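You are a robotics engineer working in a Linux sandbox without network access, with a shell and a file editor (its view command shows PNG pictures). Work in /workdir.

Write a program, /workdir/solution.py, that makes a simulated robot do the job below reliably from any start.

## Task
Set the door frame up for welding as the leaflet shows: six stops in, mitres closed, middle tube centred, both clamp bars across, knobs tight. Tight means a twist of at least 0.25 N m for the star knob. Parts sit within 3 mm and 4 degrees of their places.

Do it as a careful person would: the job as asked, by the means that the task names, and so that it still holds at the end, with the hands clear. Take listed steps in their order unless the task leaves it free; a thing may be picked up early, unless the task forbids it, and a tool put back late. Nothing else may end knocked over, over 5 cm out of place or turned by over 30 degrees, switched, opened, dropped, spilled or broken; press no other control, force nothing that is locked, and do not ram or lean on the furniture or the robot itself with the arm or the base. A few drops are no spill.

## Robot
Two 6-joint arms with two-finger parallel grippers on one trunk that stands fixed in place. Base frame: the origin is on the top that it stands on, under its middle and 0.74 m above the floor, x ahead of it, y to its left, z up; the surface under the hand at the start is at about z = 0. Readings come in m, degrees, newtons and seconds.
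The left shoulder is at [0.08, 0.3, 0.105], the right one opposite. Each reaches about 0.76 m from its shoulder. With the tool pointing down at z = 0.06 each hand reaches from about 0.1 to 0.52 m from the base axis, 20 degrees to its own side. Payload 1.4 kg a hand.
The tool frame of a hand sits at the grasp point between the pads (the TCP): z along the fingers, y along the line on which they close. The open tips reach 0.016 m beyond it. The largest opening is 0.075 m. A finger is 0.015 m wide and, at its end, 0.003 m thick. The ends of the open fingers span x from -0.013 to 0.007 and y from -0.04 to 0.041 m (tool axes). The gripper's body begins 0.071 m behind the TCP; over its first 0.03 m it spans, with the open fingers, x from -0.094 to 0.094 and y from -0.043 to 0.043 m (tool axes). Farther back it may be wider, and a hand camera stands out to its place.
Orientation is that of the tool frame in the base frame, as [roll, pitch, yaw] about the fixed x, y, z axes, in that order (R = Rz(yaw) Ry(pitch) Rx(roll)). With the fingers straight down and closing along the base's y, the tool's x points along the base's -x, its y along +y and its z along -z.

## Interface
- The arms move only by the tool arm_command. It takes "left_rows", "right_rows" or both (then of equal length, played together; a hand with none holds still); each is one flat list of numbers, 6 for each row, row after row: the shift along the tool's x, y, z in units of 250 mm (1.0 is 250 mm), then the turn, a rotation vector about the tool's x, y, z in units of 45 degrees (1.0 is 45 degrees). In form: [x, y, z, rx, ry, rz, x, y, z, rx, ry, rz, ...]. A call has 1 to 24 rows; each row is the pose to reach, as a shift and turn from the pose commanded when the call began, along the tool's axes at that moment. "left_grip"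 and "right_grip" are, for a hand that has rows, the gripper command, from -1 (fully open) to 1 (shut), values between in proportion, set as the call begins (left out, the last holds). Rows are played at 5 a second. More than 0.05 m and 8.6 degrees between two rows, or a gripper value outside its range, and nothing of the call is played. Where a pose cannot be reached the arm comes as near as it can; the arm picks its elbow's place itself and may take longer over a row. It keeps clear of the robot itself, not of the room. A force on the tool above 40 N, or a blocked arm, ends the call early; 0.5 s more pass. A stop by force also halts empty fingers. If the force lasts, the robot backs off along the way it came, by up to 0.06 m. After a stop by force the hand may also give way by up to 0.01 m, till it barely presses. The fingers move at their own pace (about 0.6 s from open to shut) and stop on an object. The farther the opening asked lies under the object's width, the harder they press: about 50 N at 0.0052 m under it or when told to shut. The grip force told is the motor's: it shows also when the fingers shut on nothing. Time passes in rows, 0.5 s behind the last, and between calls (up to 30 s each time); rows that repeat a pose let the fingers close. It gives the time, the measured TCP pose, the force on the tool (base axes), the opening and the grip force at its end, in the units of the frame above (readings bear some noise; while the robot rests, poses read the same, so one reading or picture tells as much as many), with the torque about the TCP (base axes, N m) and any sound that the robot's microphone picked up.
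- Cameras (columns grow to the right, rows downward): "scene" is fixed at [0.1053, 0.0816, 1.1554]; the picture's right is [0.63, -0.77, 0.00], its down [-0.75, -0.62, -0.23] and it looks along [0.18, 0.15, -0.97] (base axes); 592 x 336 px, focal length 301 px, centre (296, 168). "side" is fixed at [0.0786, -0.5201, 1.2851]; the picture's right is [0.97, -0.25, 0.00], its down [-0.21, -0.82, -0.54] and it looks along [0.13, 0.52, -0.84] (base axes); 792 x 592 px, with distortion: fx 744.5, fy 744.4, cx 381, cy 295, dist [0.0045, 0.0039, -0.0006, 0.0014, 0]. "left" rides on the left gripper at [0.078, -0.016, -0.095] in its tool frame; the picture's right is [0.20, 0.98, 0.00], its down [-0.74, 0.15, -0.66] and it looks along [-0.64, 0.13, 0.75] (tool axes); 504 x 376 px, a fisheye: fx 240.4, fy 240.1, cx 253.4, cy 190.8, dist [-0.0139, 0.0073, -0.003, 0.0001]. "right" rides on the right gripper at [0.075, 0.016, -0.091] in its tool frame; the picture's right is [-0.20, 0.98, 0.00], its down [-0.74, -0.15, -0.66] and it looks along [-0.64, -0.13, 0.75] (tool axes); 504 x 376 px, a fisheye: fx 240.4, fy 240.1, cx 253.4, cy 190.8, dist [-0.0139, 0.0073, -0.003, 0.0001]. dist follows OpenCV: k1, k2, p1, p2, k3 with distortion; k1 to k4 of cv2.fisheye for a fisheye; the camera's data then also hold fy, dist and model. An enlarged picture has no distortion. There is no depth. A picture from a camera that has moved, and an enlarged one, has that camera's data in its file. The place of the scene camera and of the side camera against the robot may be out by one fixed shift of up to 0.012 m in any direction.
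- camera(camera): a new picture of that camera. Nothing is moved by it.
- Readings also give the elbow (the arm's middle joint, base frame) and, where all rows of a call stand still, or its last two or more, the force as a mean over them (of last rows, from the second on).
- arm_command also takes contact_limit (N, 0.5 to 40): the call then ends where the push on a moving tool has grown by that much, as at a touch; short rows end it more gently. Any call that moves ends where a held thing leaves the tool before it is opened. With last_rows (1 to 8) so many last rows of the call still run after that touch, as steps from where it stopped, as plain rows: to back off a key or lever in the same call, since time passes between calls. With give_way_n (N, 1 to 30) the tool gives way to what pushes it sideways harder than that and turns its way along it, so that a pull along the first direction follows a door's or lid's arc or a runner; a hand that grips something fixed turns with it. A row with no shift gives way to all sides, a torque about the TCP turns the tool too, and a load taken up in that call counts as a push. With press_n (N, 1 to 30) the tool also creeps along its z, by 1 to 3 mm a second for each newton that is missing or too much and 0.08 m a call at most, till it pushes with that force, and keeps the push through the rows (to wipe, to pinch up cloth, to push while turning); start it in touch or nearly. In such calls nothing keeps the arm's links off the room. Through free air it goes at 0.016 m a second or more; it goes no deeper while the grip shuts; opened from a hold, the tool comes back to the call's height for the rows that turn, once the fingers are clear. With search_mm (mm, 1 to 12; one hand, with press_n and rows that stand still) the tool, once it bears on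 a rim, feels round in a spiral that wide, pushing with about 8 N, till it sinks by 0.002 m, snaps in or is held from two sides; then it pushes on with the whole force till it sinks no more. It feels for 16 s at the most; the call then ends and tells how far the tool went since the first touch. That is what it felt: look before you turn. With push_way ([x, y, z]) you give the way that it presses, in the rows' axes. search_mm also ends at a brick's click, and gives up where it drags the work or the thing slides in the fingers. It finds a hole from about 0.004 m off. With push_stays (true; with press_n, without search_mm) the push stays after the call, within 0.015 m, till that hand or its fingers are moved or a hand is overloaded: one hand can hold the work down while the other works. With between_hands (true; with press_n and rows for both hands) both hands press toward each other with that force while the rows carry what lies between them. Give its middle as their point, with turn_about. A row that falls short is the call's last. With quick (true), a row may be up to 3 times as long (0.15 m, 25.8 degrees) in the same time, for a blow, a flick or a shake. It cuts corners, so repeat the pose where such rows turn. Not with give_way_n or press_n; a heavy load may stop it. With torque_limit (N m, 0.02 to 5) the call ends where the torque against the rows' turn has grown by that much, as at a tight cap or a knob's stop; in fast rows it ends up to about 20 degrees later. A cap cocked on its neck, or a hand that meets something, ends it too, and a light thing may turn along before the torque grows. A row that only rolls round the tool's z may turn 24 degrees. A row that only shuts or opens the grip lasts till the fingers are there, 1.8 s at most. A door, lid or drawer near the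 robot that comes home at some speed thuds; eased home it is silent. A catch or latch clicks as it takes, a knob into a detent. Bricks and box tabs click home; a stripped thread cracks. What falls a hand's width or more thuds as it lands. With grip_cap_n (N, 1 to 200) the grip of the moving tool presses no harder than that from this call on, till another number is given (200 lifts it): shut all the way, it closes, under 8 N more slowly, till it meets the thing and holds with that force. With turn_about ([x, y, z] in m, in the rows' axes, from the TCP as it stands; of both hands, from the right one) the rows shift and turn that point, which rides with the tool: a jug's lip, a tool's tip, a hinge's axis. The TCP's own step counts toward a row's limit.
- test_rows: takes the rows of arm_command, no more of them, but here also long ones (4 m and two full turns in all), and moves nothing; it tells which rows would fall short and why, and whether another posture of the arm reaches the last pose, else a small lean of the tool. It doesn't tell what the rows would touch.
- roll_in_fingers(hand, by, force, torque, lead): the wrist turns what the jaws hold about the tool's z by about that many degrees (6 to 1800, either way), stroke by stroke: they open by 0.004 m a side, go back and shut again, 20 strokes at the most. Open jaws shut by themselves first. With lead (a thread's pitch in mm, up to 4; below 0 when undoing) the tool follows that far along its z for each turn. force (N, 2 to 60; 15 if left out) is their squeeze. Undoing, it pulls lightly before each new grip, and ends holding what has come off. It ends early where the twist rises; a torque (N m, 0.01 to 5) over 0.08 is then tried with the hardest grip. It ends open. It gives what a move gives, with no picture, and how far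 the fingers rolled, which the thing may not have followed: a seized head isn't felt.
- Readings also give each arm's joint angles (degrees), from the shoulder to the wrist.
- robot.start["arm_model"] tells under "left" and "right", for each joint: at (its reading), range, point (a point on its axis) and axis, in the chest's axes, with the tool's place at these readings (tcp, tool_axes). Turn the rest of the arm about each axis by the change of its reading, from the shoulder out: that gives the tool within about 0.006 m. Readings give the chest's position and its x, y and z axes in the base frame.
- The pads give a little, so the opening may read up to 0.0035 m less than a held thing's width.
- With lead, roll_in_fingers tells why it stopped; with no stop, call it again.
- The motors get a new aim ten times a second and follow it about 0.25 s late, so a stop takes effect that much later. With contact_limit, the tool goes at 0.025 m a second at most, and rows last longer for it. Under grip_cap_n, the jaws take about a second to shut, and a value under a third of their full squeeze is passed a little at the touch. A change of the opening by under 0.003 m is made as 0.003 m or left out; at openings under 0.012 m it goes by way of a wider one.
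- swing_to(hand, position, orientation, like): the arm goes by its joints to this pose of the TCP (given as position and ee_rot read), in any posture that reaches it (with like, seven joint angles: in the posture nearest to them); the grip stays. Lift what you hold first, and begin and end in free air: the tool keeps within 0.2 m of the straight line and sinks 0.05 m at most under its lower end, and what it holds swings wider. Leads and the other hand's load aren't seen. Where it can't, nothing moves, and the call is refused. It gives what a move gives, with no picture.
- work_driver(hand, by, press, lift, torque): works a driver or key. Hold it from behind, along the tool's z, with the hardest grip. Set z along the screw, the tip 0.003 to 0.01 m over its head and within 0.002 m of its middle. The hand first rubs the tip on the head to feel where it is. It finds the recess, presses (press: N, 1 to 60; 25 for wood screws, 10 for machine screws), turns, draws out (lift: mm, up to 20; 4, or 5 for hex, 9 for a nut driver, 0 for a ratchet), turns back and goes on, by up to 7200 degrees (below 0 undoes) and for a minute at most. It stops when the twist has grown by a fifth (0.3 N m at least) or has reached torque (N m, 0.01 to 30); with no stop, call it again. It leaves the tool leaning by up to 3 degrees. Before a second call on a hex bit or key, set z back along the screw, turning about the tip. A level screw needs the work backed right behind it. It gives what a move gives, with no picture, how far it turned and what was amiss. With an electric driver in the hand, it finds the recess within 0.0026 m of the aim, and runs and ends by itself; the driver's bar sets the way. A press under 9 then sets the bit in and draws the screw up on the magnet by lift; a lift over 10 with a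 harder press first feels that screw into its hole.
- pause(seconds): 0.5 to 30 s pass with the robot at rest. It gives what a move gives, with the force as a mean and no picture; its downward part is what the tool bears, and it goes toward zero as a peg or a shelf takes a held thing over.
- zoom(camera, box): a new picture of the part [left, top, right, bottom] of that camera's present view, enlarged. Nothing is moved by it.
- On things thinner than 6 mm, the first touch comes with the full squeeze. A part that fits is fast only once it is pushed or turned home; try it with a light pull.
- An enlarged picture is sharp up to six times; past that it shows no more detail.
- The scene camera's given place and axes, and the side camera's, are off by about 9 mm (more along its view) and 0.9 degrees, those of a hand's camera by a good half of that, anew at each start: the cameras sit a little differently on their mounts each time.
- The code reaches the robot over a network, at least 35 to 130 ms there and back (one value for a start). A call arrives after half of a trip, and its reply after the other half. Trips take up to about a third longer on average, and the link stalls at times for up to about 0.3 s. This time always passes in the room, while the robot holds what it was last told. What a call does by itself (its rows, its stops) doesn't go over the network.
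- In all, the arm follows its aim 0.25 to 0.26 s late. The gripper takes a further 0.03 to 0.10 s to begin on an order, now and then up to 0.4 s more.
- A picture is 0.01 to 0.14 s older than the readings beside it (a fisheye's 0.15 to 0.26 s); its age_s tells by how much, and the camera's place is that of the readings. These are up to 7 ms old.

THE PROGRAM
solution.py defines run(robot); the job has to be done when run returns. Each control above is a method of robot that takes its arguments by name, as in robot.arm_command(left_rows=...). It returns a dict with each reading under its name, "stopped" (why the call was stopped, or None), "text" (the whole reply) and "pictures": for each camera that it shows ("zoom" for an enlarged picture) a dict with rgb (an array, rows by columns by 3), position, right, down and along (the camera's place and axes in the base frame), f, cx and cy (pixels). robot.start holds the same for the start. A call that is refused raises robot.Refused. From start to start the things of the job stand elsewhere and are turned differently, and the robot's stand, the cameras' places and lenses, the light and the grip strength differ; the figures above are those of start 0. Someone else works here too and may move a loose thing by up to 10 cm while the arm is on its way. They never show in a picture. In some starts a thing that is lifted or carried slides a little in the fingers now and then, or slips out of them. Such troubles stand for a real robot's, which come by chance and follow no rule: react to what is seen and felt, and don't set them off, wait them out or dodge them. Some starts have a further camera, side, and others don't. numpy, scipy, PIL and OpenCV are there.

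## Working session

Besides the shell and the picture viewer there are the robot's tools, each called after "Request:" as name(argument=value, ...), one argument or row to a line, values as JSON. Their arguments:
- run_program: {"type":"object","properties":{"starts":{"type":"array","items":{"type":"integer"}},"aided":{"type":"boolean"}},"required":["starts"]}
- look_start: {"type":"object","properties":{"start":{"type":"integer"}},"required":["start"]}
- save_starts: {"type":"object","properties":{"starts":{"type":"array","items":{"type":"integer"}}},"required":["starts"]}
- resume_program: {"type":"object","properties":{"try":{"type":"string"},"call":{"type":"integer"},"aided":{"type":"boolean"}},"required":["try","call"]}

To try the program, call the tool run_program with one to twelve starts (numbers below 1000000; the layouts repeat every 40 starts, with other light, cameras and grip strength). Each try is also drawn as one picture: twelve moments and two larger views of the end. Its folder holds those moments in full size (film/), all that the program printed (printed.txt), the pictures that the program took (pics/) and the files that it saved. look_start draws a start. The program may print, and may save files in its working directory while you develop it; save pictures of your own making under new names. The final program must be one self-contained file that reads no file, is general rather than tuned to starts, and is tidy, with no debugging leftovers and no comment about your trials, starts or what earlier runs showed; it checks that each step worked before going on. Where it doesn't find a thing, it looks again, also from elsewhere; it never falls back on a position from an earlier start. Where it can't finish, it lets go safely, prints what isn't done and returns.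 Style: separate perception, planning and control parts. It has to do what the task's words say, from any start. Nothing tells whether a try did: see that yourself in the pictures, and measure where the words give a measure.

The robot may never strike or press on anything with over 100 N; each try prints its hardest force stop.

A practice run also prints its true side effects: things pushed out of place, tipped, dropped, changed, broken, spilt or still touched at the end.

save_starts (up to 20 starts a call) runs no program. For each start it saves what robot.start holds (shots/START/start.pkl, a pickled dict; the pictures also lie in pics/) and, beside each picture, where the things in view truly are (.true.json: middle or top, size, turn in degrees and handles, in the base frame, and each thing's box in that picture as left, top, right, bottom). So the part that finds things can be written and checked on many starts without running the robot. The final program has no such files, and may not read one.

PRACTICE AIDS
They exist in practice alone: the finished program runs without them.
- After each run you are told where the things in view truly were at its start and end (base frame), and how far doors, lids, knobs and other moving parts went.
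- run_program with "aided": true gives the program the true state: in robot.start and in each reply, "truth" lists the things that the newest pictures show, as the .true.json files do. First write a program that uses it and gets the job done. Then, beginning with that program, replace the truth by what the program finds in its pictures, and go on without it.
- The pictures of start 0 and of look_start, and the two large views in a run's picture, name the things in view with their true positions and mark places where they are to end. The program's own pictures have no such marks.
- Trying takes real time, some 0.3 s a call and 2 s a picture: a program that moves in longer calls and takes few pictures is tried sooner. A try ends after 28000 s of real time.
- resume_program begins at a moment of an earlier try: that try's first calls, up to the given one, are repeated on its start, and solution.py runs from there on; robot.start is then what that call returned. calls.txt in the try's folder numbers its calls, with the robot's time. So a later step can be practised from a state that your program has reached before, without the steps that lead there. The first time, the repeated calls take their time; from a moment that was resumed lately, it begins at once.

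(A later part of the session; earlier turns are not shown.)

View /workdir/tmp/a.jpg

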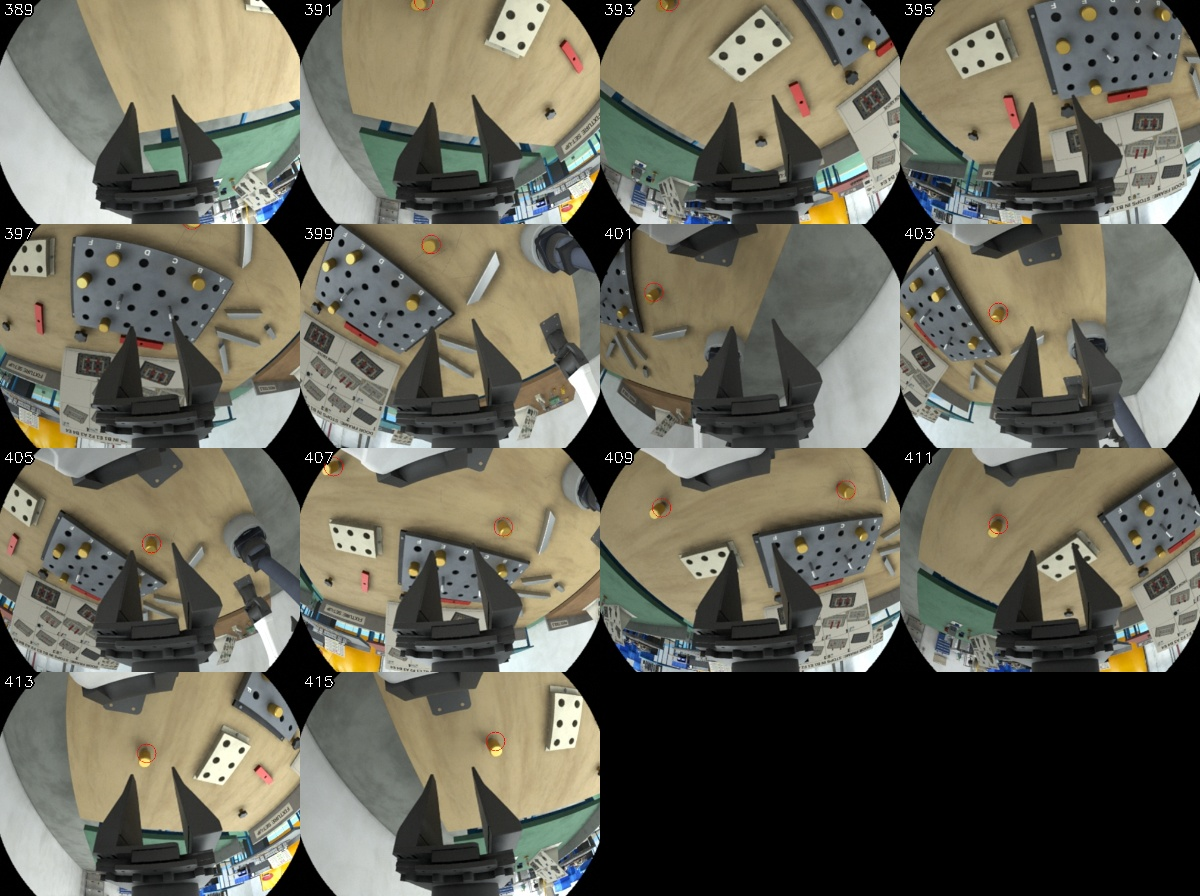

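```bash
cd /workdir && ls && wc -l src/*.py dev/*.py && cat b.sh && cat src/60_job.py
```

```text
__pycache__
b.sh
dev
ls.sh
pics
r.sh
runs
shots
solution.py
src
start0
tmp
tp.sh
    99 src/00_head.py
   114 src/05_shape.py
   133 src/10_things.py
   132 src/20_kin.py
    76 src/25_world.py
   100 src/30_view.py
   123 src/31_fit.py
   102 src/32_plate.py
   192 src/34_survey.py
   327 src/40_plan.py
   263 src/50_control.py
   348 src/60_job.py
    11 dev/bias.py
    23 dev/cam0.py
   155 dev/debug.py
    41 dev/dims.py
    17 dev/e1.py
    32 dev/e2.py
    21 dev/e3.py
    11 dev/e4.py
    33 dev/e5.py
    26 dev/e6.py
    59 dev/e7.py
    26 dev/e8.py
    33 dev/k1.py
    42 dev/kin.py
    36 dev/kin2.py
    10 dev/kin3.py
    28 dev/kin4.py
    34 dev/kin5.py
    20 dev/kin6.py
    16 dev/lib.py
    14 dev/n1.py
    27 dev/n1a.py
    26 dev/n1b.py
    17 dev/n1c.py
    18 dev/n2.py
    12 dev/n2a.py
   159 dev/old_control.py
    27 dev/pl.py
    24 dev/reg.py
    23 dev/rl.py
    26 dev/tdims.py
    30 dev/tfit.py
    53 dev/tplan.py
    22 dev/tsurvey.py
    37 dev/x0.py
    24 dev/x1.py
    77 dev/x2.py
  3299 total
#!/bin/sh
cat src/*.py dev/debug.py "$@" > solution.py && python3 -m py_compile solution.py && wc -l solution.py
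# ======================================================================================
# The job
# ======================================================================================

class Job:
    """Sets the frame up step by step; after each move, good or bad, it looks again and goes on from what it sees."""

    def __init__(self, robot):
        self.robot, self.world, self.camera = robot, None, None
        self.arms = {hand: Arm(robot, hand) for hand in HANDS}
        self.models = {hand: arm.model for hand, arm in self.arms.items()}

    # ---- getting about

    def travel(self, arm, q):
        """Takes one arm through the air to a posture, with the other one parked."""
        for other in self.arms.values():
            if other is not arm and q is not PARKED:
                self.park(other)
        points = hand_shape(arm.hand, round(arm.width / MM)).skin[::4]
        if arm.load:
            points = np.r_[points, apply(arm.held, arm.load.shape.skin[::2])]
        arm.model.fix = np.eye(4)
        arm.follow(plan_path(arm.model, arm.q, q, points, obstacles(self.world, self.models, arm.hand, arm.load)))

    def hover_over(self, arm, tool):
        arm.model.fix = np.eye(4)
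        q = arm.model.solve(raised(tool, HOVER))
        if not np.isfinite(q).all():
            raise Trouble('a place is out of reach')
        self.travel(arm, q)

    def park(self, arm):
        if not arm.parked:
            self.travel(arm, PARKED)
            arm.anchor()

    # ---- looking

    def get_ready(self):
        """Folds the arms away, finds the plate and what stands round it, and calibrates both arms on the plate."""
        rest = {hand: arm.q for hand, arm in self.arms.items()}
        for arm in self.arms.values():
            arm.anchor()
            arm.follow([np.r_[arm.q[0], PARKED[1:]], PARKED])
        for name in ('scene', 'scene', 'side'):
            if self.world is None and name in self.robot.start['pictures']:
                self.camera = FixedCamera(self.robot, name)
                view = self.camera.overview()
                self.world, self.camera.eye.camera = find_furniture(view), view.camera
        if self.world is None:
            raise Trouble('the plate was not found')
        for hand, arm in self.arms.items():
            self.calibrate(arm, rest[hand])

    def calibrate(self, arm, rest):
        world, sightings = self.world, []
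        for attempt in range(3):
            for q in calibration_postures(arm.model, world, obstacles(world, self.models, arm.hand), attempt):
                self.travel(arm, q)
                view = arm.look(apply(world.plate.pose, HOLES), 0.015)
                if match_holes(view, world.plate.pose) and align_on_plate([view], world, 3 * MM, 1)[1] > 0.4:
                    sightings.append((arm.q, view.camera))
            if len(sightings) >= 7 and calibrate(arm.model, sightings, rest) < 1:
                return
        raise Trouble(f'the {arm.hand} hand does not see the plate well enough')

    def survey(self):
        for arm in self.arms.values():
            self.park(arm)
        trunks = [model.trunk(PARKED) for model in self.models.values()]
        update_parts(self.camera.overview(), self.world, trunks, self.camera.close_ups)

    def search(self, kind):
        """Looks over the table with the hands' cameras for a part that the fixed camera does not show."""
        world = self.world
        for arm, posture in itertools.product(self.arms.values(), SEARCH_POSTURES):
            try:
                self.travel(arm, posture)
            except NoWay:
                continue
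            others = [arm.fingers, *(model.trunk(self.arms[hand].q) for hand, model in self.models.items())]
            flat = TableMap(arm.look(), world.table)
            world.parts += find_parts(flat, world, kind, 1, others, lambda points: [arm.look(points, 0.02)])
            if world.loose(kind):
                return
        raise Trouble(f'a {kind.name} was not found')

    def sight_plate(self, arm, near):
        """Corrects the arm's model by what its camera sees of the plate round a pose."""
        view = arm.look(near[:3, 3] + at_height(ring(0.085, 8), 0))
        if arm.load:
            arm.load.pose = arm.load_pose
        fix, share = align_on_plate([view], self.world, 2.5 * MM, 0.5, [arm.fingers], searches=1)
        if share < 0.35:
            raise Trouble('the plate does not show')
        arm.model.fix = fix @ arm.model.fix

    def sight_part(self, arm, part):
        """Finds a part under the hand again and corrects the arm's model by it."""
        others = [arm.fingers, *self.world.bodies(part)]
        view = arm.look(part.corners, 0.02)
        found, share = fit_body(part, [view], [4 * MM, 4 * MM, 3 * MM, 0, 0, 3], others, searches=3)
        if share < 0.4:
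            self.world.parts.remove(part)
            self.world.empty_places.append(part.position)
            raise Trouble(f'a {part.kind.name} is not where it was seen')
        shift = pose(part.position - found[:3, 3])
        arm.model.fix, part.pose = shift @ arm.model.fix, shift @ found

    def sight_load(self, arm):
        """Finds how the held part sits in the fingers, where it may have slid."""
        part = arm.load
        part.pose = arm.load_pose
        view, fits = arm.look(part.corners, 0.012), []
        for slide, swing in ((2.5 * MM, 2), (6 * MM, 8)):
            spread = [slide, 0.8 * MM, slide, 0.5, swing, 0.5]
            fits.append(fit_body(part, [view], spread, [arm.fingers], arm.tool[:3, :3], searches=3))
            if fits[0][1] > 0.55:
                break
        part.pose, share = max(fits, key=lambda fit: fit[1])
        if share < 0.35:
            raise Trouble(f'the {part.kind.name} does not show in the fingers')
        arm.held = inverse(arm.tool) @ part.pose

    # ---- picking up and putting down

    def come_down(self, arm, tool, slack):
        for height in (0.022, 0):
            arm.move_to(raised(tool, height))
            arm.settle(raised(tool, height), shift=slack, height=1.5 * MM + height, lean=1.2, spin=1, rounds=8)

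    def pick_up(self, arm, hold):
        part = hold.site.part
        twin = inverse(part.pose) @ hold.at
        arm.set_opening(hold.opening, rows=1)
        self.hover_over(arm, hold.tool)
        self.sight_part(arm, part)
        part.pose = part.pose @ twin
        self.come_down(arm, part.pose @ hold.grasp, (hold.opening - hold.width) / 8)
        arm.grip(part, hold)

    def put_down(self, arm, hold):
        """Sets the load down on the table from the hover over it."""
        arm.carry_to(raised(hold.at, 0.01))
        arm.settle_load(raised(hold.at, 0.01), shift=3 * MM, height=2 * MM, lean=1.2, spin=2, rounds=3)
        arm.carry_to(raised(hold.at, -4 * MM), 3 * MM, free=False)
        arm.release(hold.opening, hold.at)

    def carry(self, start, goal):
        """Takes a part to the table or into a seat; if that fails, back to where it came from."""
        arm = self.arms[start.hand]
        self.pick_up(arm, start)
        try:
            arm.rise()
            self.hover_over(arm, goal.tool)
            if goal.site.seat:
                self.lower_into(arm, goal)
            else:
                self.sight_load(arm)
                self.put_down(arm, goal)
        except Trouble:
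            self.world.failures.append((goal.hand, goal.tool))
            if arm.holding:
                self.hover_over(arm, start.tool)
                self.put_down(arm, start)
            raise

    def rake(self, rake):
        """Pulls a part along the table with the shut fingers."""
        arm, shift = self.arms[rake.hand], (rake.end - rake.start)[:3, 3]
        arm.set_opening(0)
        self.hover_over(arm, rake.start)
        self.sight_part(arm, rake.part)
        self.come_down(arm, rake.start, 2 * MM)
        arm.move_to(rake.end, 6 * MM, free=False)
        arm.move_to(pose(4 * MM * (Z - unit(shift))) @ rake.end, free=False)
        self.world.parts.remove(rake.part)

    # ---- seating

    def guide(self, arm, at, slack):
        """Settles the load at a pose over the plate by sight."""
        spin = np.degrees(0.4 * arm.load.kind.leeway / arm.load.shape.reach)
        arm.settle_load(at, shift=slack, height=1.2 * MM, spin=spin, sight=lambda: self.sight_plate(arm, at))

    def sink(self, arm, seat):
        """Lowers the load into a seat stage by stage. Tells whether it got down, or landed on something."""
        kind = arm.load.kind
        for index, stage in enumerate(kind.stages):
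            at = seat @ pose(stage)
            arm.carry_to(at, 4 * MM, free=index == 0)
            short = arm.load_pose[2, 3] - max(at[2, 3], seat[2, 3])
            if index and short > 9 * MM:
                break
            if index == 0 or (short < 3 * MM and kind.slack < 4 * MM):
                self.guide(arm, at, kind.slack if index else 0.5 * MM)
        return arm.load_pose[2, 3] - max(at[2, 3], seat[2, 3]) < (6 if kind is KNOB else 3) * MM

    def lower_into(self, arm, hold):
        """Brings the load from the hover into its seat, trying a little to the sides if it lands on something."""
        name = arm.load.kind.name
        for x, y in ((0, 0), (0, 0), (1.3, 0), (-1.3, 0), (0, 1.3), (0, -1.3), (2.6, 0), (-2.6, 0)):
            self.sight_load(arm)
            if (abs(as_step(arm.held @ hold.grasp)) > [0.015, 1, 0.007, 1, 0.2, 1]).any():
                raise Trouble(f'a {name} has slid too far in the fingers')
            self.sight_plate(arm, hold.at)
            if self.sink(arm, hold.at @ pose([x * MM, y * MM, 0])):
                return
            arm.carry_to(raised(hold.at, HOVER))
        raise Trouble(f'a {name} does not go into its place')

    def grip_in_seat(self, start, goal):
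        """Grips a part that lies about in its seat; the shutting fingers set it right sideways."""
        arm, part = self.arms[start.hand], start.site.part
        arm.set_opening(start.opening, rows=1)
        self.hover_over(arm, start.tool)
        self.sight_plate(arm, goal.at)
        self.come_down(arm, start.tool, (start.opening - start.width) / 8)
        part.pose = goal.at @ pose((inverse(goal.at) @ start.at)[0, 3] * X)
        arm.settle(part.pose @ start.grasp, shift=0.8 * MM, height=1.5 * MM, spin=0.3, sight=lambda: self.sight_plate(arm, goal.at))
        arm.grip(part, start)

    def stroke(self, arm, axis, tool):
        """Turns the knob on by one stroke from a tool pose. Tells whether it is tight."""
        while True:
            try:
                arm.circle(axis, tool, KNOB_STROKE, free=False, torque_limit=0.55)
                stopped = False
            except Stopped:
                stopped = True
            if stopped or arm.twist > 0.3:
                arm.circle(axis, tool, arm.angle_about(axis, tool) + KNOB_PROBE, free=False)
                if arm.twist > 0.5:
                    return True
            if not stopped or arm.angle_about(axis, tool) > KNOB_STROKE - KNOB_PROBE:
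                return False

    def screw_on(self, arm, hold):
        """Winds the knob in the fingers down its stud, stroke by stroke, until it is tight. Returns the last stroke's angle."""
        knob, tool = arm.load, raised(hold.at @ inverse(arm.held), 5 * MM * (not arm.load.seat))
        knob.seat = hold.site.seat
        for _ in range(28):
            if self.stroke(arm, hold.at, tool):
                self.world.tight.add(knob.seat)
                return arm.angle_about(hold.at, tool)
            arm.release(KNOB_OPENING, hold.at)
            tool = hold.tool
            arm.circle(hold.at, tool, 0, step=7)
            arm.settle(tool, shift=1.5 * MM, height=1.5 * MM, lean=1, spin=3, rounds=4)
            arm.grip(knob, hold)
        knob.seat = None
        raise Trouble('a knob does not get tight')

    def move(self, start, goal):
        """Takes a part from one place to the next, or sets it right where it is."""
        arm, part, seat = self.arms[start.hand], start.site.part, goal.site.seat
        step = as_step(inverse(start.tool) @ goal.tool)
        if seat and part.kind is KNOB and part.seat:
            goal.site.part = part
            self.grip_in_seat(goal, goal)
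        elif seat and norm(step[:3]) < 7 * MM and norm(step[3:]) < 0.12:
            self.grip_in_seat(start, goal)
            self.guide(arm, goal.at @ pose(part.kind.stages[-1]), part.kind.slack)
        else:
            part.seat = None
            self.carry(start, goal)
        if seat:
            turned = self.screw_on(arm, goal) if part.kind is KNOB else 0
            arm.release(goal.opening, goal.at @ turn(Z, -turned))
            part.seat = seat
            self.world.settings[part.kind, seat] += 1

    # ---- the whole

    def let_go(self):
        """Sets down what a hand still holds, opens it and lifts it clear."""
        for arm in self.arms.values():
            if arm.parked:
                continue
            with contextlib.suppress(Trouble):
                if arm.holding:
                    lowest = apply(arm.load_pose, arm.load.shape.corners)[:, 2].min()
                    for _ in range(int(lowest / 0.006) + 1):
                        aim = raised(arm.tool, -0.009)
                        arm.move_to(aim, free=False)
                        if arm.tool[2, 3] - aim[2, 3] > 0.006:
                            break
            with contextlib.suppress(Trouble):
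                if arm.holding:
                    arm.release(arm.width + 0.014, arm.load_pose)
                arm.load = None
                arm.rise()

    def step(self):
        """Looks, and does the next thing. Tells whether there was one."""
        self.survey()
        action = plan_next(self.world, self.models)
        if isinstance(action, Kind):
            self.search(action)
        elif action:
            first = (action.hand, action.start) if isinstance(action, Rake) else (action[0].hand, action[0].tool)
            self.world.failures.append(first)
            self.rake(action) if isinstance(action, Rake) else self.move(*action)
            self.world.failures.pop()
            self.arms[first[0]].rise()
        return bool(action)

    def work(self):
        troubles = collections.Counter()
        for _ in range(120):
            try:
                if not self.step():
                    break
            except Trouble as trouble:
                print(f'Looking again: {trouble}.')
                self.let_go()
                troubles[str(trouble)] += 1
                if troubles[str(trouble)] >= (2 if 'not found' in str(trouble) else 8):
                    break
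        for arm in self.arms.values():
            with contextlib.suppress(Trouble):
                self.park(arm)


def what_is_left(world):
    """What is not done, in words."""
    left = []
    for kind, _ in STEPS:
        left += [f'no {kind.name} at {name}' for name in world.open_seats(kind)]
        for part in world.of_kind(kind):
            if part.seat and kind is KNOB and part.seat not in world.tight:
                left.append(f'the knob on {part.seat} is not tight')
            elif part.seat and kind is not KNOB and world.misfit(part) > 3 * MM:
                left.append(f'the {kind.name} at {part.seat} is out of place')
    return left


def run(robot):
    job = Job(robot)
    try:
        job.get_ready()
    except Trouble as trouble:
        print(f'Nothing is done: {trouble}.')
        return
    job.work()
    left = what_is_left(job.world)
    print('Not done: ' + '; '.join(left) + '.' if left else 'The door frame is set up.')
```

```bash
cd /workdir && cat src/00_head.py src/05_shape.py src/10_things.py src/20_kin.py src/25_world.py
```

```text
"""Sets a door frame up on a welding plate: stops, frame tubes, middle tube, clamp bars, knobs.

Lengths are in metres, joint angles in degrees, poses are 4 x 4 matrices in the base frame.
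The parts of this file: geometry, models of the things and of the robot, perception,
planning, control, and the job that puts them to use.
"""
import collections
import contextlib
import functools
import itertools

import cv2
import numpy as np
from scipy.ndimage import gaussian_filter1d, grey_dilation
from scipy.spatial import ConvexHull
from scipy.spatial.transform import Rotation

MM = 0.001
X, Y, Z = np.eye(3)


class Trouble(Exception):
    """A step did not work; the job looks again and tries anew."""


# ======================================================================================
# Geometry
# ======================================================================================

def pose(position=(0, 0, 0), rotation=np.eye(3)):
    """Pose, or stack of poses, from positions and rotation matrices."""
    position = np.asarray(position, float)
    out = np.zeros(np.broadcast_shapes(position.shape[:-1], rotation.shape[:-2]) + (4, 4))
    out[..., :3, :3], out[..., :3, 3], out[..., 3, 3] = rotation, position, 1
    return out


def turn(axis, degrees):
    """Pose, or stack of poses, that turns about a unit axis through the origin."""
    angle = np.radians(np.asarray(degrees, float))[..., None, None]
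    cross = np.cross(np.eye(3), axis)
    return pose(rotation=np.eye(3) + np.sin(angle) * cross + (1 - np.cos(angle)) * cross @ cross)


def inverse(T):
    back = np.swapaxes(T[..., :3, :3], -1, -2)
    return pose(-(back @ T[..., :3, 3:])[..., 0], back)


def apply(T, points):
    """Points (n x 3) carried by a pose, or by each of a stack of poses."""
    return points @ np.swapaxes(T[..., :3, :3], -1, -2) + T[..., None, :3, 3]


def small_move(step):
    """Pose from a shift and a rotation vector in radians."""
    return pose(step[:3], cv2.Rodrigues(np.array(step[3:6], float))[0])


def as_step(T):
    """Shift and rotation vector of a pose, or of a stack of poses."""
    return np.concatenate([T[..., :3, 3], Rotation.from_matrix(T[..., :3, :3]).as_rotvec()], -1)


def raised(T, height):
    return pose(np.multiply.outer(height, Z)) @ T


def norm(vectors):
    return np.linalg.norm(vectors, axis=-1)


def unit(vectors):
    return vectors / (norm(vectors)[..., None] + 1e-12)


def heading(vector):
    return np.degrees(np.arctan2(vector[..., 1], vector[..., 0]))


def angle_between(a, b):
    return np.degrees(np.arccos(np.clip((unit(a) * unit(b)).sum(-1), -1, 1)))


def ring(radius, count=32):
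    angle = np.arange(count) * 2 * np.pi / count
    return radius * np.stack([np.cos(angle), np.sin(angle)], 1)


def at_height(outline, z):
    outline = np.asarray(outline, float)
    return np.concatenate([outline, np.full(outline.shape[:-1] + (1,), z)], -1)


def lattice(*ranges):
    """All combinations of the given values, one to a row."""
    return np.stack(np.meshgrid(*ranges, indexing='ij'), -1).reshape(-1, len(ranges)).astype(float)


def oblong(x_from, x_to, y_from, y_to):
    return np.array([[x_from, y_from], [x_to, y_from], [x_to, y_to], [x_from, y_to]], float)


class Solid:
    """The convex hull of some points."""

    def __init__(self, points):
        hull = ConvexHull(points.reshape(-1, 3))
        self.corners, self.triangles = hull.points[hull.vertices], hull.points[hull.simplices]
        self.low, self.high = hull.min_bound, hull.max_bound
        box = np.c_[np.r_[-np.eye(3), np.eye(3)], np.r_[self.low, -self.high]]
        self.planes = np.unique(np.r_[hull.equations, box].round(6), axis=0)

    def distance(self, points):
        """How far points lie outside, at least; negative inside."""
        return (points @ self.planes[:, :3].T + self.planes[:, 3]).max(-1)

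    def hides(self, eye, points):
        """Whether the sight lines to the points cut through more than the skin."""
        ways = unit(eye - points)
        outside = points @ self.planes[:, :3].T + self.planes[:, 3]
        slope = ways @ self.planes[:, :3].T + 1e-9
        enter = np.where(slope < 0, -outside / slope, 0).max(1)
        leave = np.where(slope > 0, -outside / slope, 1e3).min(1)
        return np.minimum(leave, norm(eye - points)) - np.maximum(enter, 0) > 2.5 * MM


def loft(*levels):
    """Outlines (anticlockwise; clockwise for a hole), each with its height, in millimetres."""
    return np.array([at_height(outline, z) for outline, z in levels]) * MM


def edge_marks(rings):
    """Marks along the edges of a loft: for each its place, its direction and the two faces' normals."""
    following = np.roll(rings, -1, 1)
    sides = unit(np.cross(following[:-1] - rings[1:], following[1:] - rings[:-1]))
    caps = unit(np.cross(rings, following).sum(1))[[0, -1]]
    caps *= np.sign(caps @ (rings[-1] - rings[0]).mean(0))[:, None] * [[-1], [1]]
    faces = np.concatenate([[0 * sides[0] + caps[0]], sides, [0 * sides[0] + caps[1]]])
    level_edges = np.stack([rings, following, faces[:-1], faces[1:]], 2)
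    upright_edges = np.stack([rings[:-1], rings[1:], np.roll(sides, 1, 1), sides], 2)
    marks = []
    for start, end, one, other in np.concatenate([level_edges, upright_edges]).reshape(-1, 4, 3):
        count = max(int(1.6 * (norm(end - start) / (2 * MM)) ** 0.7), 1)
        marks += [[start + (end - start) * (i + 0.5) / count, unit(end - start), one, other] for i in range(count)]
    return np.array(marks)


class Shape:
    """A rigid thing made of lofts, with holes that only show as edges."""

    def __init__(self, *lofts, holes=()):
        self.solids, self.lofts = [Solid(rings) for rings in lofts], [*lofts, *holes]
        self.corners = np.concatenate([solid.corners for solid in self.solids])
        self.reach = norm(self.corners).max()

    def marks(self):
        return np.concatenate([edge_marks(rings) for rings in self.lofts])

    def skin(self):
        """Points all over the surface, about 6 mm apart."""
        points = [self.corners]
        for triangle in np.concatenate([solid.triangles for solid in self.solids]):
            count = int(norm(triangle - np.roll(triangle, 1, 0)).max() / (4 * MM)) + 1
            shares = lattice(range(count + 1), range(count + 1)) / count
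            shares = shares[shares.sum(1) <= 1]
            points.append(triangle[0] + shares @ (triangle[1:] - triangle[0]))
        points = np.concatenate(points)
        return np.r_[self.corners, points[np.unique((points / (6 * MM)).round(), axis=0, return_index=True)[1]]]

    def edges_seen_from(self, eye):
        """The marks on outlines and on sharp creases that face an eye."""
        facing = (self.marks[:, 2:] * unit(eye - self.marks[:, :1])).sum(-1)
        outline = facing.prod(1) < 0
        crease = (facing > 0.15).all(1) & (angle_between(self.marks[:, 2], self.marks[:, 3]) > 35)
        return self.marks[outline | crease, :2]


class Body:
    """A shape at a pose."""

    def __init__(self, shape, at):
        self.shape, self.pose = shape, at

    @property
    def position(self):
        return self.pose[:3, 3]

    @property
    def corners(self):
        return apply(self.pose, self.shape.corners)

    def may_hide(self, eye, other):
        line = other.position - eye
        closest = eye + line * np.clip((self.position - eye) @ line / (line @ line), 0, 1)
        return norm(closest - self.position) < self.shape.reach + other.shape.reach

    def hides(self, eye, points):
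        local = apply(inverse(self.pose), np.r_[[eye], points])
        return np.any([solid.hides(local[0], local[1:]) for solid in self.shape.solids], 0)

    def distance(self, points, limit):
        """How far points lie outside, up to a limit."""
        local = apply(inverse(self.pose), points)
        out = np.full(len(points), limit)
        for solid in self.shape.solids:
            near = ((local > solid.low - limit) & (local < solid.high + limit)).all(1)
            out[near] = np.minimum(out[near], solid.distance(local[near]))
        return out


# ======================================================================================
# Models of the things
# ======================================================================================

def block(x_from, x_to, y_from, y_to, z_from, z_to):
    outline = oblong(x_from, x_to, y_from, y_to)
    return loft((outline, z_from), (outline, z_to))


def lathe(*profile, at=(0, 0), count=32):
    """A round loft from radii, each with its height."""
    return loft(*((ring(radius, count) + at, z) for radius, z in profile))


def bore(*profile, at=(0, 0)):
    return lathe(*profile, at=at, count=16)[:, ::-1]


def tube(length, mitre, rounding=2, wall=1):
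    """A square tube with rounded corners along x; its long side faces +y."""
    def ends(section):
        half = length / 2 - mitre * (10 - section[:, 0]) / 20
        return np.array([np.c_[-half, section], np.c_[half, section]]) * MM

    arcs = np.roll(ring(rounding, 8), 4, 0)
    inner = 10 - rounding
    outside = [corner + arcs[(2 * i + j) % 8] for i, corner in enumerate(oblong(-inner, inner, -inner, inner)) for j in range(3)]
    return Shape(ends(np.array(outside)), holes=[ends(oblong(wall - 10, 10 - wall, wall - 10, 10 - wall)[::-1])])


def star_knob():
    star = ring(1, 48) * (17.8 + 2.2 * np.cos(np.arange(48) * np.pi / 4))[:, None]
    return Shape(lathe((9, -14.5), (9, 1.5)), loft((star, 1.5), (star, 13.2), (0.93 * star, 14.5)))


# The plate's frame lies in the middle of its top: x from row 1 to row 4, y from column F to A.
PLATE_TOP = 0.024
HOLE_NAMES = [column + row for column in 'ABCDEF' for row in '1234']
HOLES = at_height(lattice(2.5 - np.arange(6), np.arange(4) - 1.5)[:, ::-1] * 0.05, 0)
STUDS, STUD_TOP = np.array([[0, 0.05, 0], [0, -0.05, 0]]), 0.0445
PLATE = Shape(block(-105, 105, -155, 155, -17, 0), block(-100, 100, -169, 169, -24, -17),
              holes=[bore((8.1, -17), (8.1, -1), (9.1, 0), at=hole[:2] / MM) for hole in HOLES])
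STUD = Shape(lathe((3.8, 0), (3.8, 43.5), (3, STUD_TOP / MM), count=16))
RACK_TOP = 0.023
RACK_HOLES = at_height(lattice([-0.024, 0.024], [-0.045, 0, 0.045]), 0)
RACK = Shape(block(-42, 42, -64, 64, -19, 0), block(-42, 42, -76, 76, -23, -19),
             holes=[bore((8.5, -15), (8.5, 0), at=hole[:2] / MM) for hole in RACK_HOLES])
# The leaflet's frame lies in the middle of its board's lower edge, x pointing under the board.
LEAFLET = Shape(loft((oblong(0, 140, -210, 210), 0), (oblong(132, 140, -210, 210), 265)),
                loft((oblong(100, 193, -150, 150), 0), (oblong(100, 140, -150, 150), 230)))
WALL = Shape(block(0, 20, -1000, 1000, 0, 125))

STOP_SHAPE = Shape(lathe((6.5, -20.5), (8, -19), (8, -5.5)), lathe((12, -5.5), (12, 18), (9.5, 20.5)))
BAR_SHAPE = Shape(block(-60, 60, -12, 12, -6, 6), holes=[bore((5.75, -6), (4.75, -5), (4.75, 5), (5.75, 6))])


TOOL_DOWN = turn(Y, 180)


def spins(count):
    return turn(Z, np.arange(count) * 360 / count)


def resting(shape, tilt):
    """The pose of a shape that rests on the level 0 with a given tilt."""
    return raised(tilt, -apply(tilt, shape.corners)[:, 2].min())


class Kind:
    """What is known of one kind of loose part. Its frame lies in its middle, z up as it is used.

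    patch   length and width of its coloured patch seen from above
    rests   the ways it can lie, each with the turns to try when it is looked for; the usual way first
    twins   turns that leave its look the same
    grasps  poses of the tool in its frame, with the jaws' width and the cost of each
    stages  its way into its seat: shifts along its y, each with a height
    slack   how closely it has to keep to that way below the first stage
    leeway  how far its ends may lie from their places
    stroke  how far the tool has to be able to turn it in its seat
    """
    PAD = 8 * MM    # from the TCP on to the middle of the pads' ends

    def __init__(self, name, shape, colour, patch, rests, twins, sides, leans, backs, stages, slack, leeway,
                 alongs=(0,), height=0, stroke=0):
        self.name, self.shape, self.colour, self.patch = name, shape, colour, np.array(patch) * MM
        self.rests = [(resting(shape, tilt), np.array(turns)) for tilt, turns in rests]
        self.twins, self.stroke = spins(twins), stroke
        self.stages, self.slack, self.leeway = np.insert(stages, 0, 0, 1) * MM, slack * MM, leeway * MM
        side, lean, back, along = lattice(range(len(sides)), leans, backs, alongs).T
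        yaw, width = np.array(sides, float)[side.astype(int)].T
        self.grasps = (pose(np.c_[along, 0 * along, height + 0 * along] * MM) @ turn(Z, yaw) @ TOOL_DOWN
                       @ turn(Y, lean) @ pose(-np.outer(self.PAD + back * MM, Z)))
        self.widths = width * MM
        self.costs = (along / 30) ** 2 + 0.1 * (back - min(backs)) + 0.1 * (width - width.min())


KNOB_STROKE, KNOB_PROBE = 120, 6    # degrees of one stroke, and of the further turn that feels whether it is tight
KNOB_OPENING = 0.054                # the jaws turn back round the star at this opening
UPRIGHT, ALL_ROUND = np.eye(4), range(0, 360, 30)
BOTH_WAYS, LEANS = ((0, 20), (180, 20)), (-30, -20, -10, 0, 10, 20, 30, 38, 45)
MITRED_RESTS = ((UPRIGHT, (0, 180)), (turn(X, -90), (0,)), (turn(X, 90), (0,)))
STOP = Kind('stop', STOP_SHAPE, 'brass', (24, 24),
            ((UPRIGHT, (0,)), (turn(Y, 90), ALL_ROUND), (turn(Y, 180), (0,))),
            24, ((0, 24),), range(-180, 180, 5), (0, 3), ((0, 17), (0, -4)), 4, 2, height=6.5)
LONG_TUBE = Kind('long tube', tube(224, 20), 'steel', (204, 20), MITRED_RESTS,
                 1, BOTH_WAYS, LEANS, (1, 5), ((-2, 29), (-1.5, 9), (0, 1.5)), 0.5, 1.2, (-40, -20, 0, 20, 40))
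SHORT_TUBE = Kind('short tube', tube(124, 20), 'steel', (104, 20), MITRED_RESTS,
                  1, BOTH_WAYS, LEANS, (1, 5), ((0.8, 29), (1, 22), (1, 15), (1, 8), (0, 1.5)), 0.6, 1.5, (-24, -12, 0, 12, 24))
MIDDLE_TUBE = Kind('middle tube', tube(84, 0), 'steel', (84, 20), ((UPRIGHT, (0,)),),
                   2, BOTH_WAYS[:1], LEANS, (1, 5), ((0, 23), (0, 15), (0, 1.5)), 0.9, 1.7, (-20, -10, 0, 10, 20))
BAR = Kind('clamp bar', BAR_SHAPE, 'red', (120, 24), ((UPRIGHT, (0,)), (turn(X, 90), (0,))),
           2, ((0, 24),), LEANS, (4.5, 7.5), ((0, 27), (0, 15), (0, 1)), 3, 2.2, (-45, -30, -15, 0, 15, 30, 45))
KNOB = Kind('star knob', star_knob(), 'dark', (34, 34),
            ((UPRIGHT, (0, 20, 40)), (turn(Y, 61) @ turn(Z, 30), ALL_ROUND), (turn(Y, 180), (0, 20, 40))),
            6, ((0, 36), (30, 40)), range(-180, 180, 10), (0, 3), ((0, 15), (0, 4)), 4, 3, height=8,
            stroke=KNOB_STROKE + KNOB_PROBE)


def seat(x, y, z, yaw=0):
    return pose(np.array([x, y, z]) * MM) @ turn(Z, yaw)


# The leaflet's steps in their order: each kind with its seats in the plate's frame.
STEPS = (
    (STOP, {name: pose(HOLES[HOLE_NAMES.index(name)] + 5.5 * MM * Z) for name in ('B1', 'E1', 'F2', 'A3', 'B4', 'E4')}),
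    (LONG_TUBE, {'row 4': seat(52.6, 0, 10, -90), 'row 1': seat(-52.6, 0, 10, 90)}),
    (SHORT_TUBE, {'column A': seat(0, 101.9, 10), 'column F': seat(0, -101.9, 10, 180)}),
    (MIDDLE_TUBE, {'the middle': seat(0, 0, 10)}),
    (BAR, {'the left stud': seat(0, 50, 26), 'the right stud': seat(0, -50, 26)}),
    (KNOB, {'the left stud': seat(0, 50, 46.5), 'the right stud': seat(0, -50, 46.5)}),
)


# ======================================================================================
# Model of the robot
# ======================================================================================

HANDS = {'left': -1, 'right': 1}            # the arms are mirror images
SHOULDER_OUT, SHOULDER_UP = 0.02, 0.105
UPPER_ARM, FOREARM, WRIST = 0.26403, 0.25224, 0.074
ELBOW_BEND = 13.762
WRIST_TO_TCP = np.array([0.044, 0, 0.1663])
JOINT_MIN = np.array([-148, -88, 2, -88, 2, -118.0])
JOINT_MAX = np.array([173, 118, 175, 88, 178, 118.0])
PARKED = np.array([-135, 10, 78, 80, 90, 0.0])
SEARCH_POSTURES = np.array([[azimuth, shoulder, 92 - shoulder, 86, 90, 0.0]
                            for shoulder, way in ((10, 1), (-25, -1)) for azimuth in range(-90, 121, 30)[::way]])
FULL_OPENING = 0.075
# In millimetres: a height along the tool's z, the finger's back edge in x and its thickness there.
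FINGER_PROFILE = ((-66, -98, 30), (-55, -98, 27), (-42, -66, 21), (-13, -33, 8), (16, -7, 3))
FINGER_FRONT = 7


def arm_foot(hand):
    return np.array([0.06, -0.3 * HANDS[hand], 0])


def arm_points(hand, q):
    """Shoulder, elbow, wrist and wrist roll joint for joint angles q."""
    azimuth = np.radians(HANDS[hand] * q[..., 0])
    out = np.stack([np.cos(azimuth), np.sin(azimuth), 0 * azimuth], -1)
    points = [arm_foot(hand) + SHOULDER_OUT * out + SHOULDER_UP * Z]
    pitches = np.radians(np.cumsum(q[..., 1:4], -1) - [0, ELBOW_BEND, 0])
    for i, length in enumerate((UPPER_ARM, FOREARM, WRIST)):
        pitch = pitches[..., i, None]
        points.append(points[-1] + length * (np.sin(pitch) * out + np.cos(pitch) * Z))
    return points


def tool_pose(hand, q):
    side = HANDS[hand]
    axes = (turn(Z, side * q[..., 0]) @ turn(Y, q[..., 1:4].sum(-1))
            @ turn(X, side * (q[..., 4] - 90)) @ turn(Z, side * q[..., 5]))
    return pose(arm_points(hand, q)[-1]) @ axes @ pose(WRIST_TO_TCP)


def joint_angles(hand, T):
    """Joint angles with the elbow up for tool poses T; not a number where out of reach."""
    side = HANDS[hand]
    wrist = T[..., :3, 3] - T[..., :3, :3] @ WRIST_TO_TCP - arm_foot(hand) - SHOULDER_UP * Z
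    azimuth = heading(wrist)
    M = turn(Z, -azimuth) @ T
    pitch = np.arctan2(M[..., 0, 2], M[..., 2, 2]) % (2 * np.pi)
    out = norm(wrist[..., :2]) - SHOULDER_OUT - WRIST * np.sin(pitch)
    up = wrist[..., 2] - WRIST * np.cos(pitch)
    cosine = (out ** 2 + up ** 2 - UPPER_ARM ** 2 - FOREARM ** 2) / (2 * UPPER_ARM * FOREARM)
    bend = np.arccos(np.where(abs(cosine) < 1, cosine, np.nan))
    shoulder = np.degrees(np.arctan2(out, up) - np.arctan2(FOREARM * np.sin(bend), UPPER_ARM + FOREARM * cosine))
    elbow = np.degrees(bend) + ELBOW_BEND
    sideways = np.degrees(np.arcsin(np.clip(M[..., 1, 2], -1, 1)))
    roll = np.degrees(np.arctan2(M[..., 1, 0], M[..., 1, 1]))
    return np.stack([side * azimuth, shoulder, elbow, np.degrees(pitch) - shoulder - elbow,
                     90 - side * sideways, side * roll], -1)


def joint_room(q, bend=14):
    """Degrees left to the nearest joint limit or to the elbow's least bend; negative if out of reach."""
    low = np.maximum(JOINT_MIN, [-180, -30, ELBOW_BEND + bend, -180, 0, -180])
    return np.nan_to_num(np.minimum(q - low, JOINT_MAX - q).min(-1), nan=-99)


@functools.lru_cache(maxsize=64)
def finger_shape(opening):
    """The fingers at an opening in whole millimetres, in the tool frame."""
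    half = opening / 2
    finger = loft(*((oblong(back, FINGER_FRONT, half, half + thickness), z) for z, back, thickness in FINGER_PROFILE))
    return Shape(*(one[i:i + 2] for one in (finger, finger * [1, -1, 1]) for i in range(len(finger) - 1)))


@functools.lru_cache(maxsize=64)
def hand_shape(hand, opening):
    """The fingers, the gripper's body and the camera."""
    rail, side = opening / 2 + 30, 16 * HANDS[hand]
    return Shape(*finger_shape(opening).lofts, block(-98, 7, -rail, rail, -71, -65), block(-95, 5, -47, 47, -92, -71),
                 lathe((31, -200), (31, -92), at=(-44, 0), count=12), block(0, 72, -12, 12, -128, -104),
                 block(68, 104, side - 18, side + 18, -127, -91))


def trunk_shape(hand, q):
    lofts = [block(-36, 36, -100, 100, 0, 6), lathe((45, 0), (50, 150), count=12)]
    if q is not None:
        joints = np.array(arm_points(hand, np.array(q))) - arm_foot(hand)
        ball = lathe((35, -45), (52, 0), (35, 45), count=8)
        lofts += [np.concatenate([one + ball, other + ball]) for one, other in zip(joints, joints[1:])]
    return Shape(*lofts)


class ArmModel:
    """Where an arm and its camera truly are at given joint readings."""

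    def __init__(self, hand, mount):
        self.hand = hand
        self.zero = np.zeros(6)         # true minus read joint angles
        self.foot = np.eye(4)           # how far the arm as a whole is out
        self.mount = mount              # the camera in the tool frame
        self.fix = np.eye(4)            # a correction from sight that holds for nearby postures

    def tool(self, q):
        return self.fix @ self.foot @ tool_pose(self.hand, q + self.zero)

    def solve(self, tool):
        return joint_angles(self.hand, inverse(self.fix @ self.foot) @ tool) - self.zero

    def links(self, q):
        """Points along the middle of the arm from the elbow on."""
        _, elbow, wrist, roll = arm_points(self.hand, q + self.zero)
        line = np.concatenate([np.linspace(elbow, wrist, 7, axis=-2), np.linspace(wrist, roll, 3, axis=-2)], -2)
        return apply(self.foot, line)

    def jacobian(self, q, point):
        """Shift (m) and turn (degrees) of a point that rides with the tool, per degree of each joint."""
        moved = self.tool(q + 0.01 * np.eye(6)) @ inverse(self.tool(q))
        shift = apply(moved, point[None])[:, 0] - point
        return np.concatenate([shift, np.degrees(as_step(moved)[:, 3:])], 1).T / 0.01

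    def trunk(self, q=None):
        """The arm's base, and with joint angles its links, as a body."""
        return Body(trunk_shape(self.hand, None if q is None else tuple(q)), self.foot @ pose(arm_foot(self.hand)))


POLE = Body(Shape(lathe((55, 0), (55, 45), count=12), lathe((40, 45), (40, 105), at=(-5, 0), count=12),
                  loft((ring(28, 12) - [10, 0], 105), (ring(28, 12) - [150, 0], 550))), np.eye(4))


# ======================================================================================
# Model of the workplace
# ======================================================================================

class Part(Body):
    """A loose part; seat names its place on the plate once it is there."""

    def __init__(self, kind, at):
        super().__init__(kind.shape, at)
        self.kind, self.seat = kind, None


def misfit(kind, at, seat):
    """How far the worse end of a part lies from its place in a seat, in the best of its twin poses."""
    ends = np.outer([-1, 1], X) * (kind.patch[0] - kind.patch[1]) / 2 + 5 * MM * Z
    return norm(apply(at @ kind.twins, ends) - apply(seat, ends)).max(1).min()


class World:
    """What has been found on the table so far."""

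    def __init__(self, plate):
        self.plate = Body(PLATE, plate)
        self.rack, self.leaflet, self.wall = None, None, None
        self.table = plate[:2, 3] + oblong(-0.25, 0.25, -0.45, 0.45)    # an outline
        self.parts = []
        self.settings = collections.Counter()   # how often each kind was set down in each of its seats
        self.tight = set()                      # the seats whose knobs are tight
        self.failures = []                      # hands, each with a tool pose that came to nothing
        self.empty_places = []                  # where a hand did not find the part that it came for

    @property
    def studs(self):
        return [Body(STUD, self.plate.pose @ pose(at)) for at in STUDS]

    def bodies(self, without=None):
        known = [self.plate, *self.studs, self.rack, self.leaflet, self.wall, POLE, *self.parts]
        return [body for body in known if body is not None and body is not without]

    def of_kind(self, kind):
        return [part for part in self.parts if part.kind is kind]

    def loose(self, kind=None):
        return [part for part in self.parts if not part.seat and kind in (None, part.kind)]

    def open_seats(self, kind):
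        taken = [part.seat for part in self.of_kind(kind)]
        return {name: at for name, at in dict(STEPS)[kind].items() if name not in taken}

    def seat_pose(self, kind, name):
        return self.plate.pose @ dict(STEPS)[kind][name]

    def misfit(self, part):
        return misfit(part.kind, part.pose, self.seat_pose(part.kind, part.seat))

    def level_under(self, point):
        """Height of the table, the plate or the rack at a point."""
        tops = [body.position[2] for body in (self.plate, self.rack)
                if body is not None and body.distance(at_height([point[:2]], body.position[2] - MM), MM)[0] < 0]
        return max(tops, default=0.0)

    def room_on_table(self, point):
        return cv2.pointPolygonTest(self.table.astype(np.float32), (float(point[0]), float(point[1])), True)


def clearance(points, bodies, limit=0.02):
    """How far points lie from the nearest body, up to a limit."""
    flat = points.reshape(-1, 3)
    low, high, out = flat.min(0) - limit, flat.max(0) + limit, np.full(len(flat), limit)
    for body in bodies:
        corners = body.corners
        if (corners.max(0) > low).all() and (corners.min(0) < high).all():
            out = np.minimum(out, body.distance(flat, limit))
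    return out.reshape(points.shape[:-1])
```

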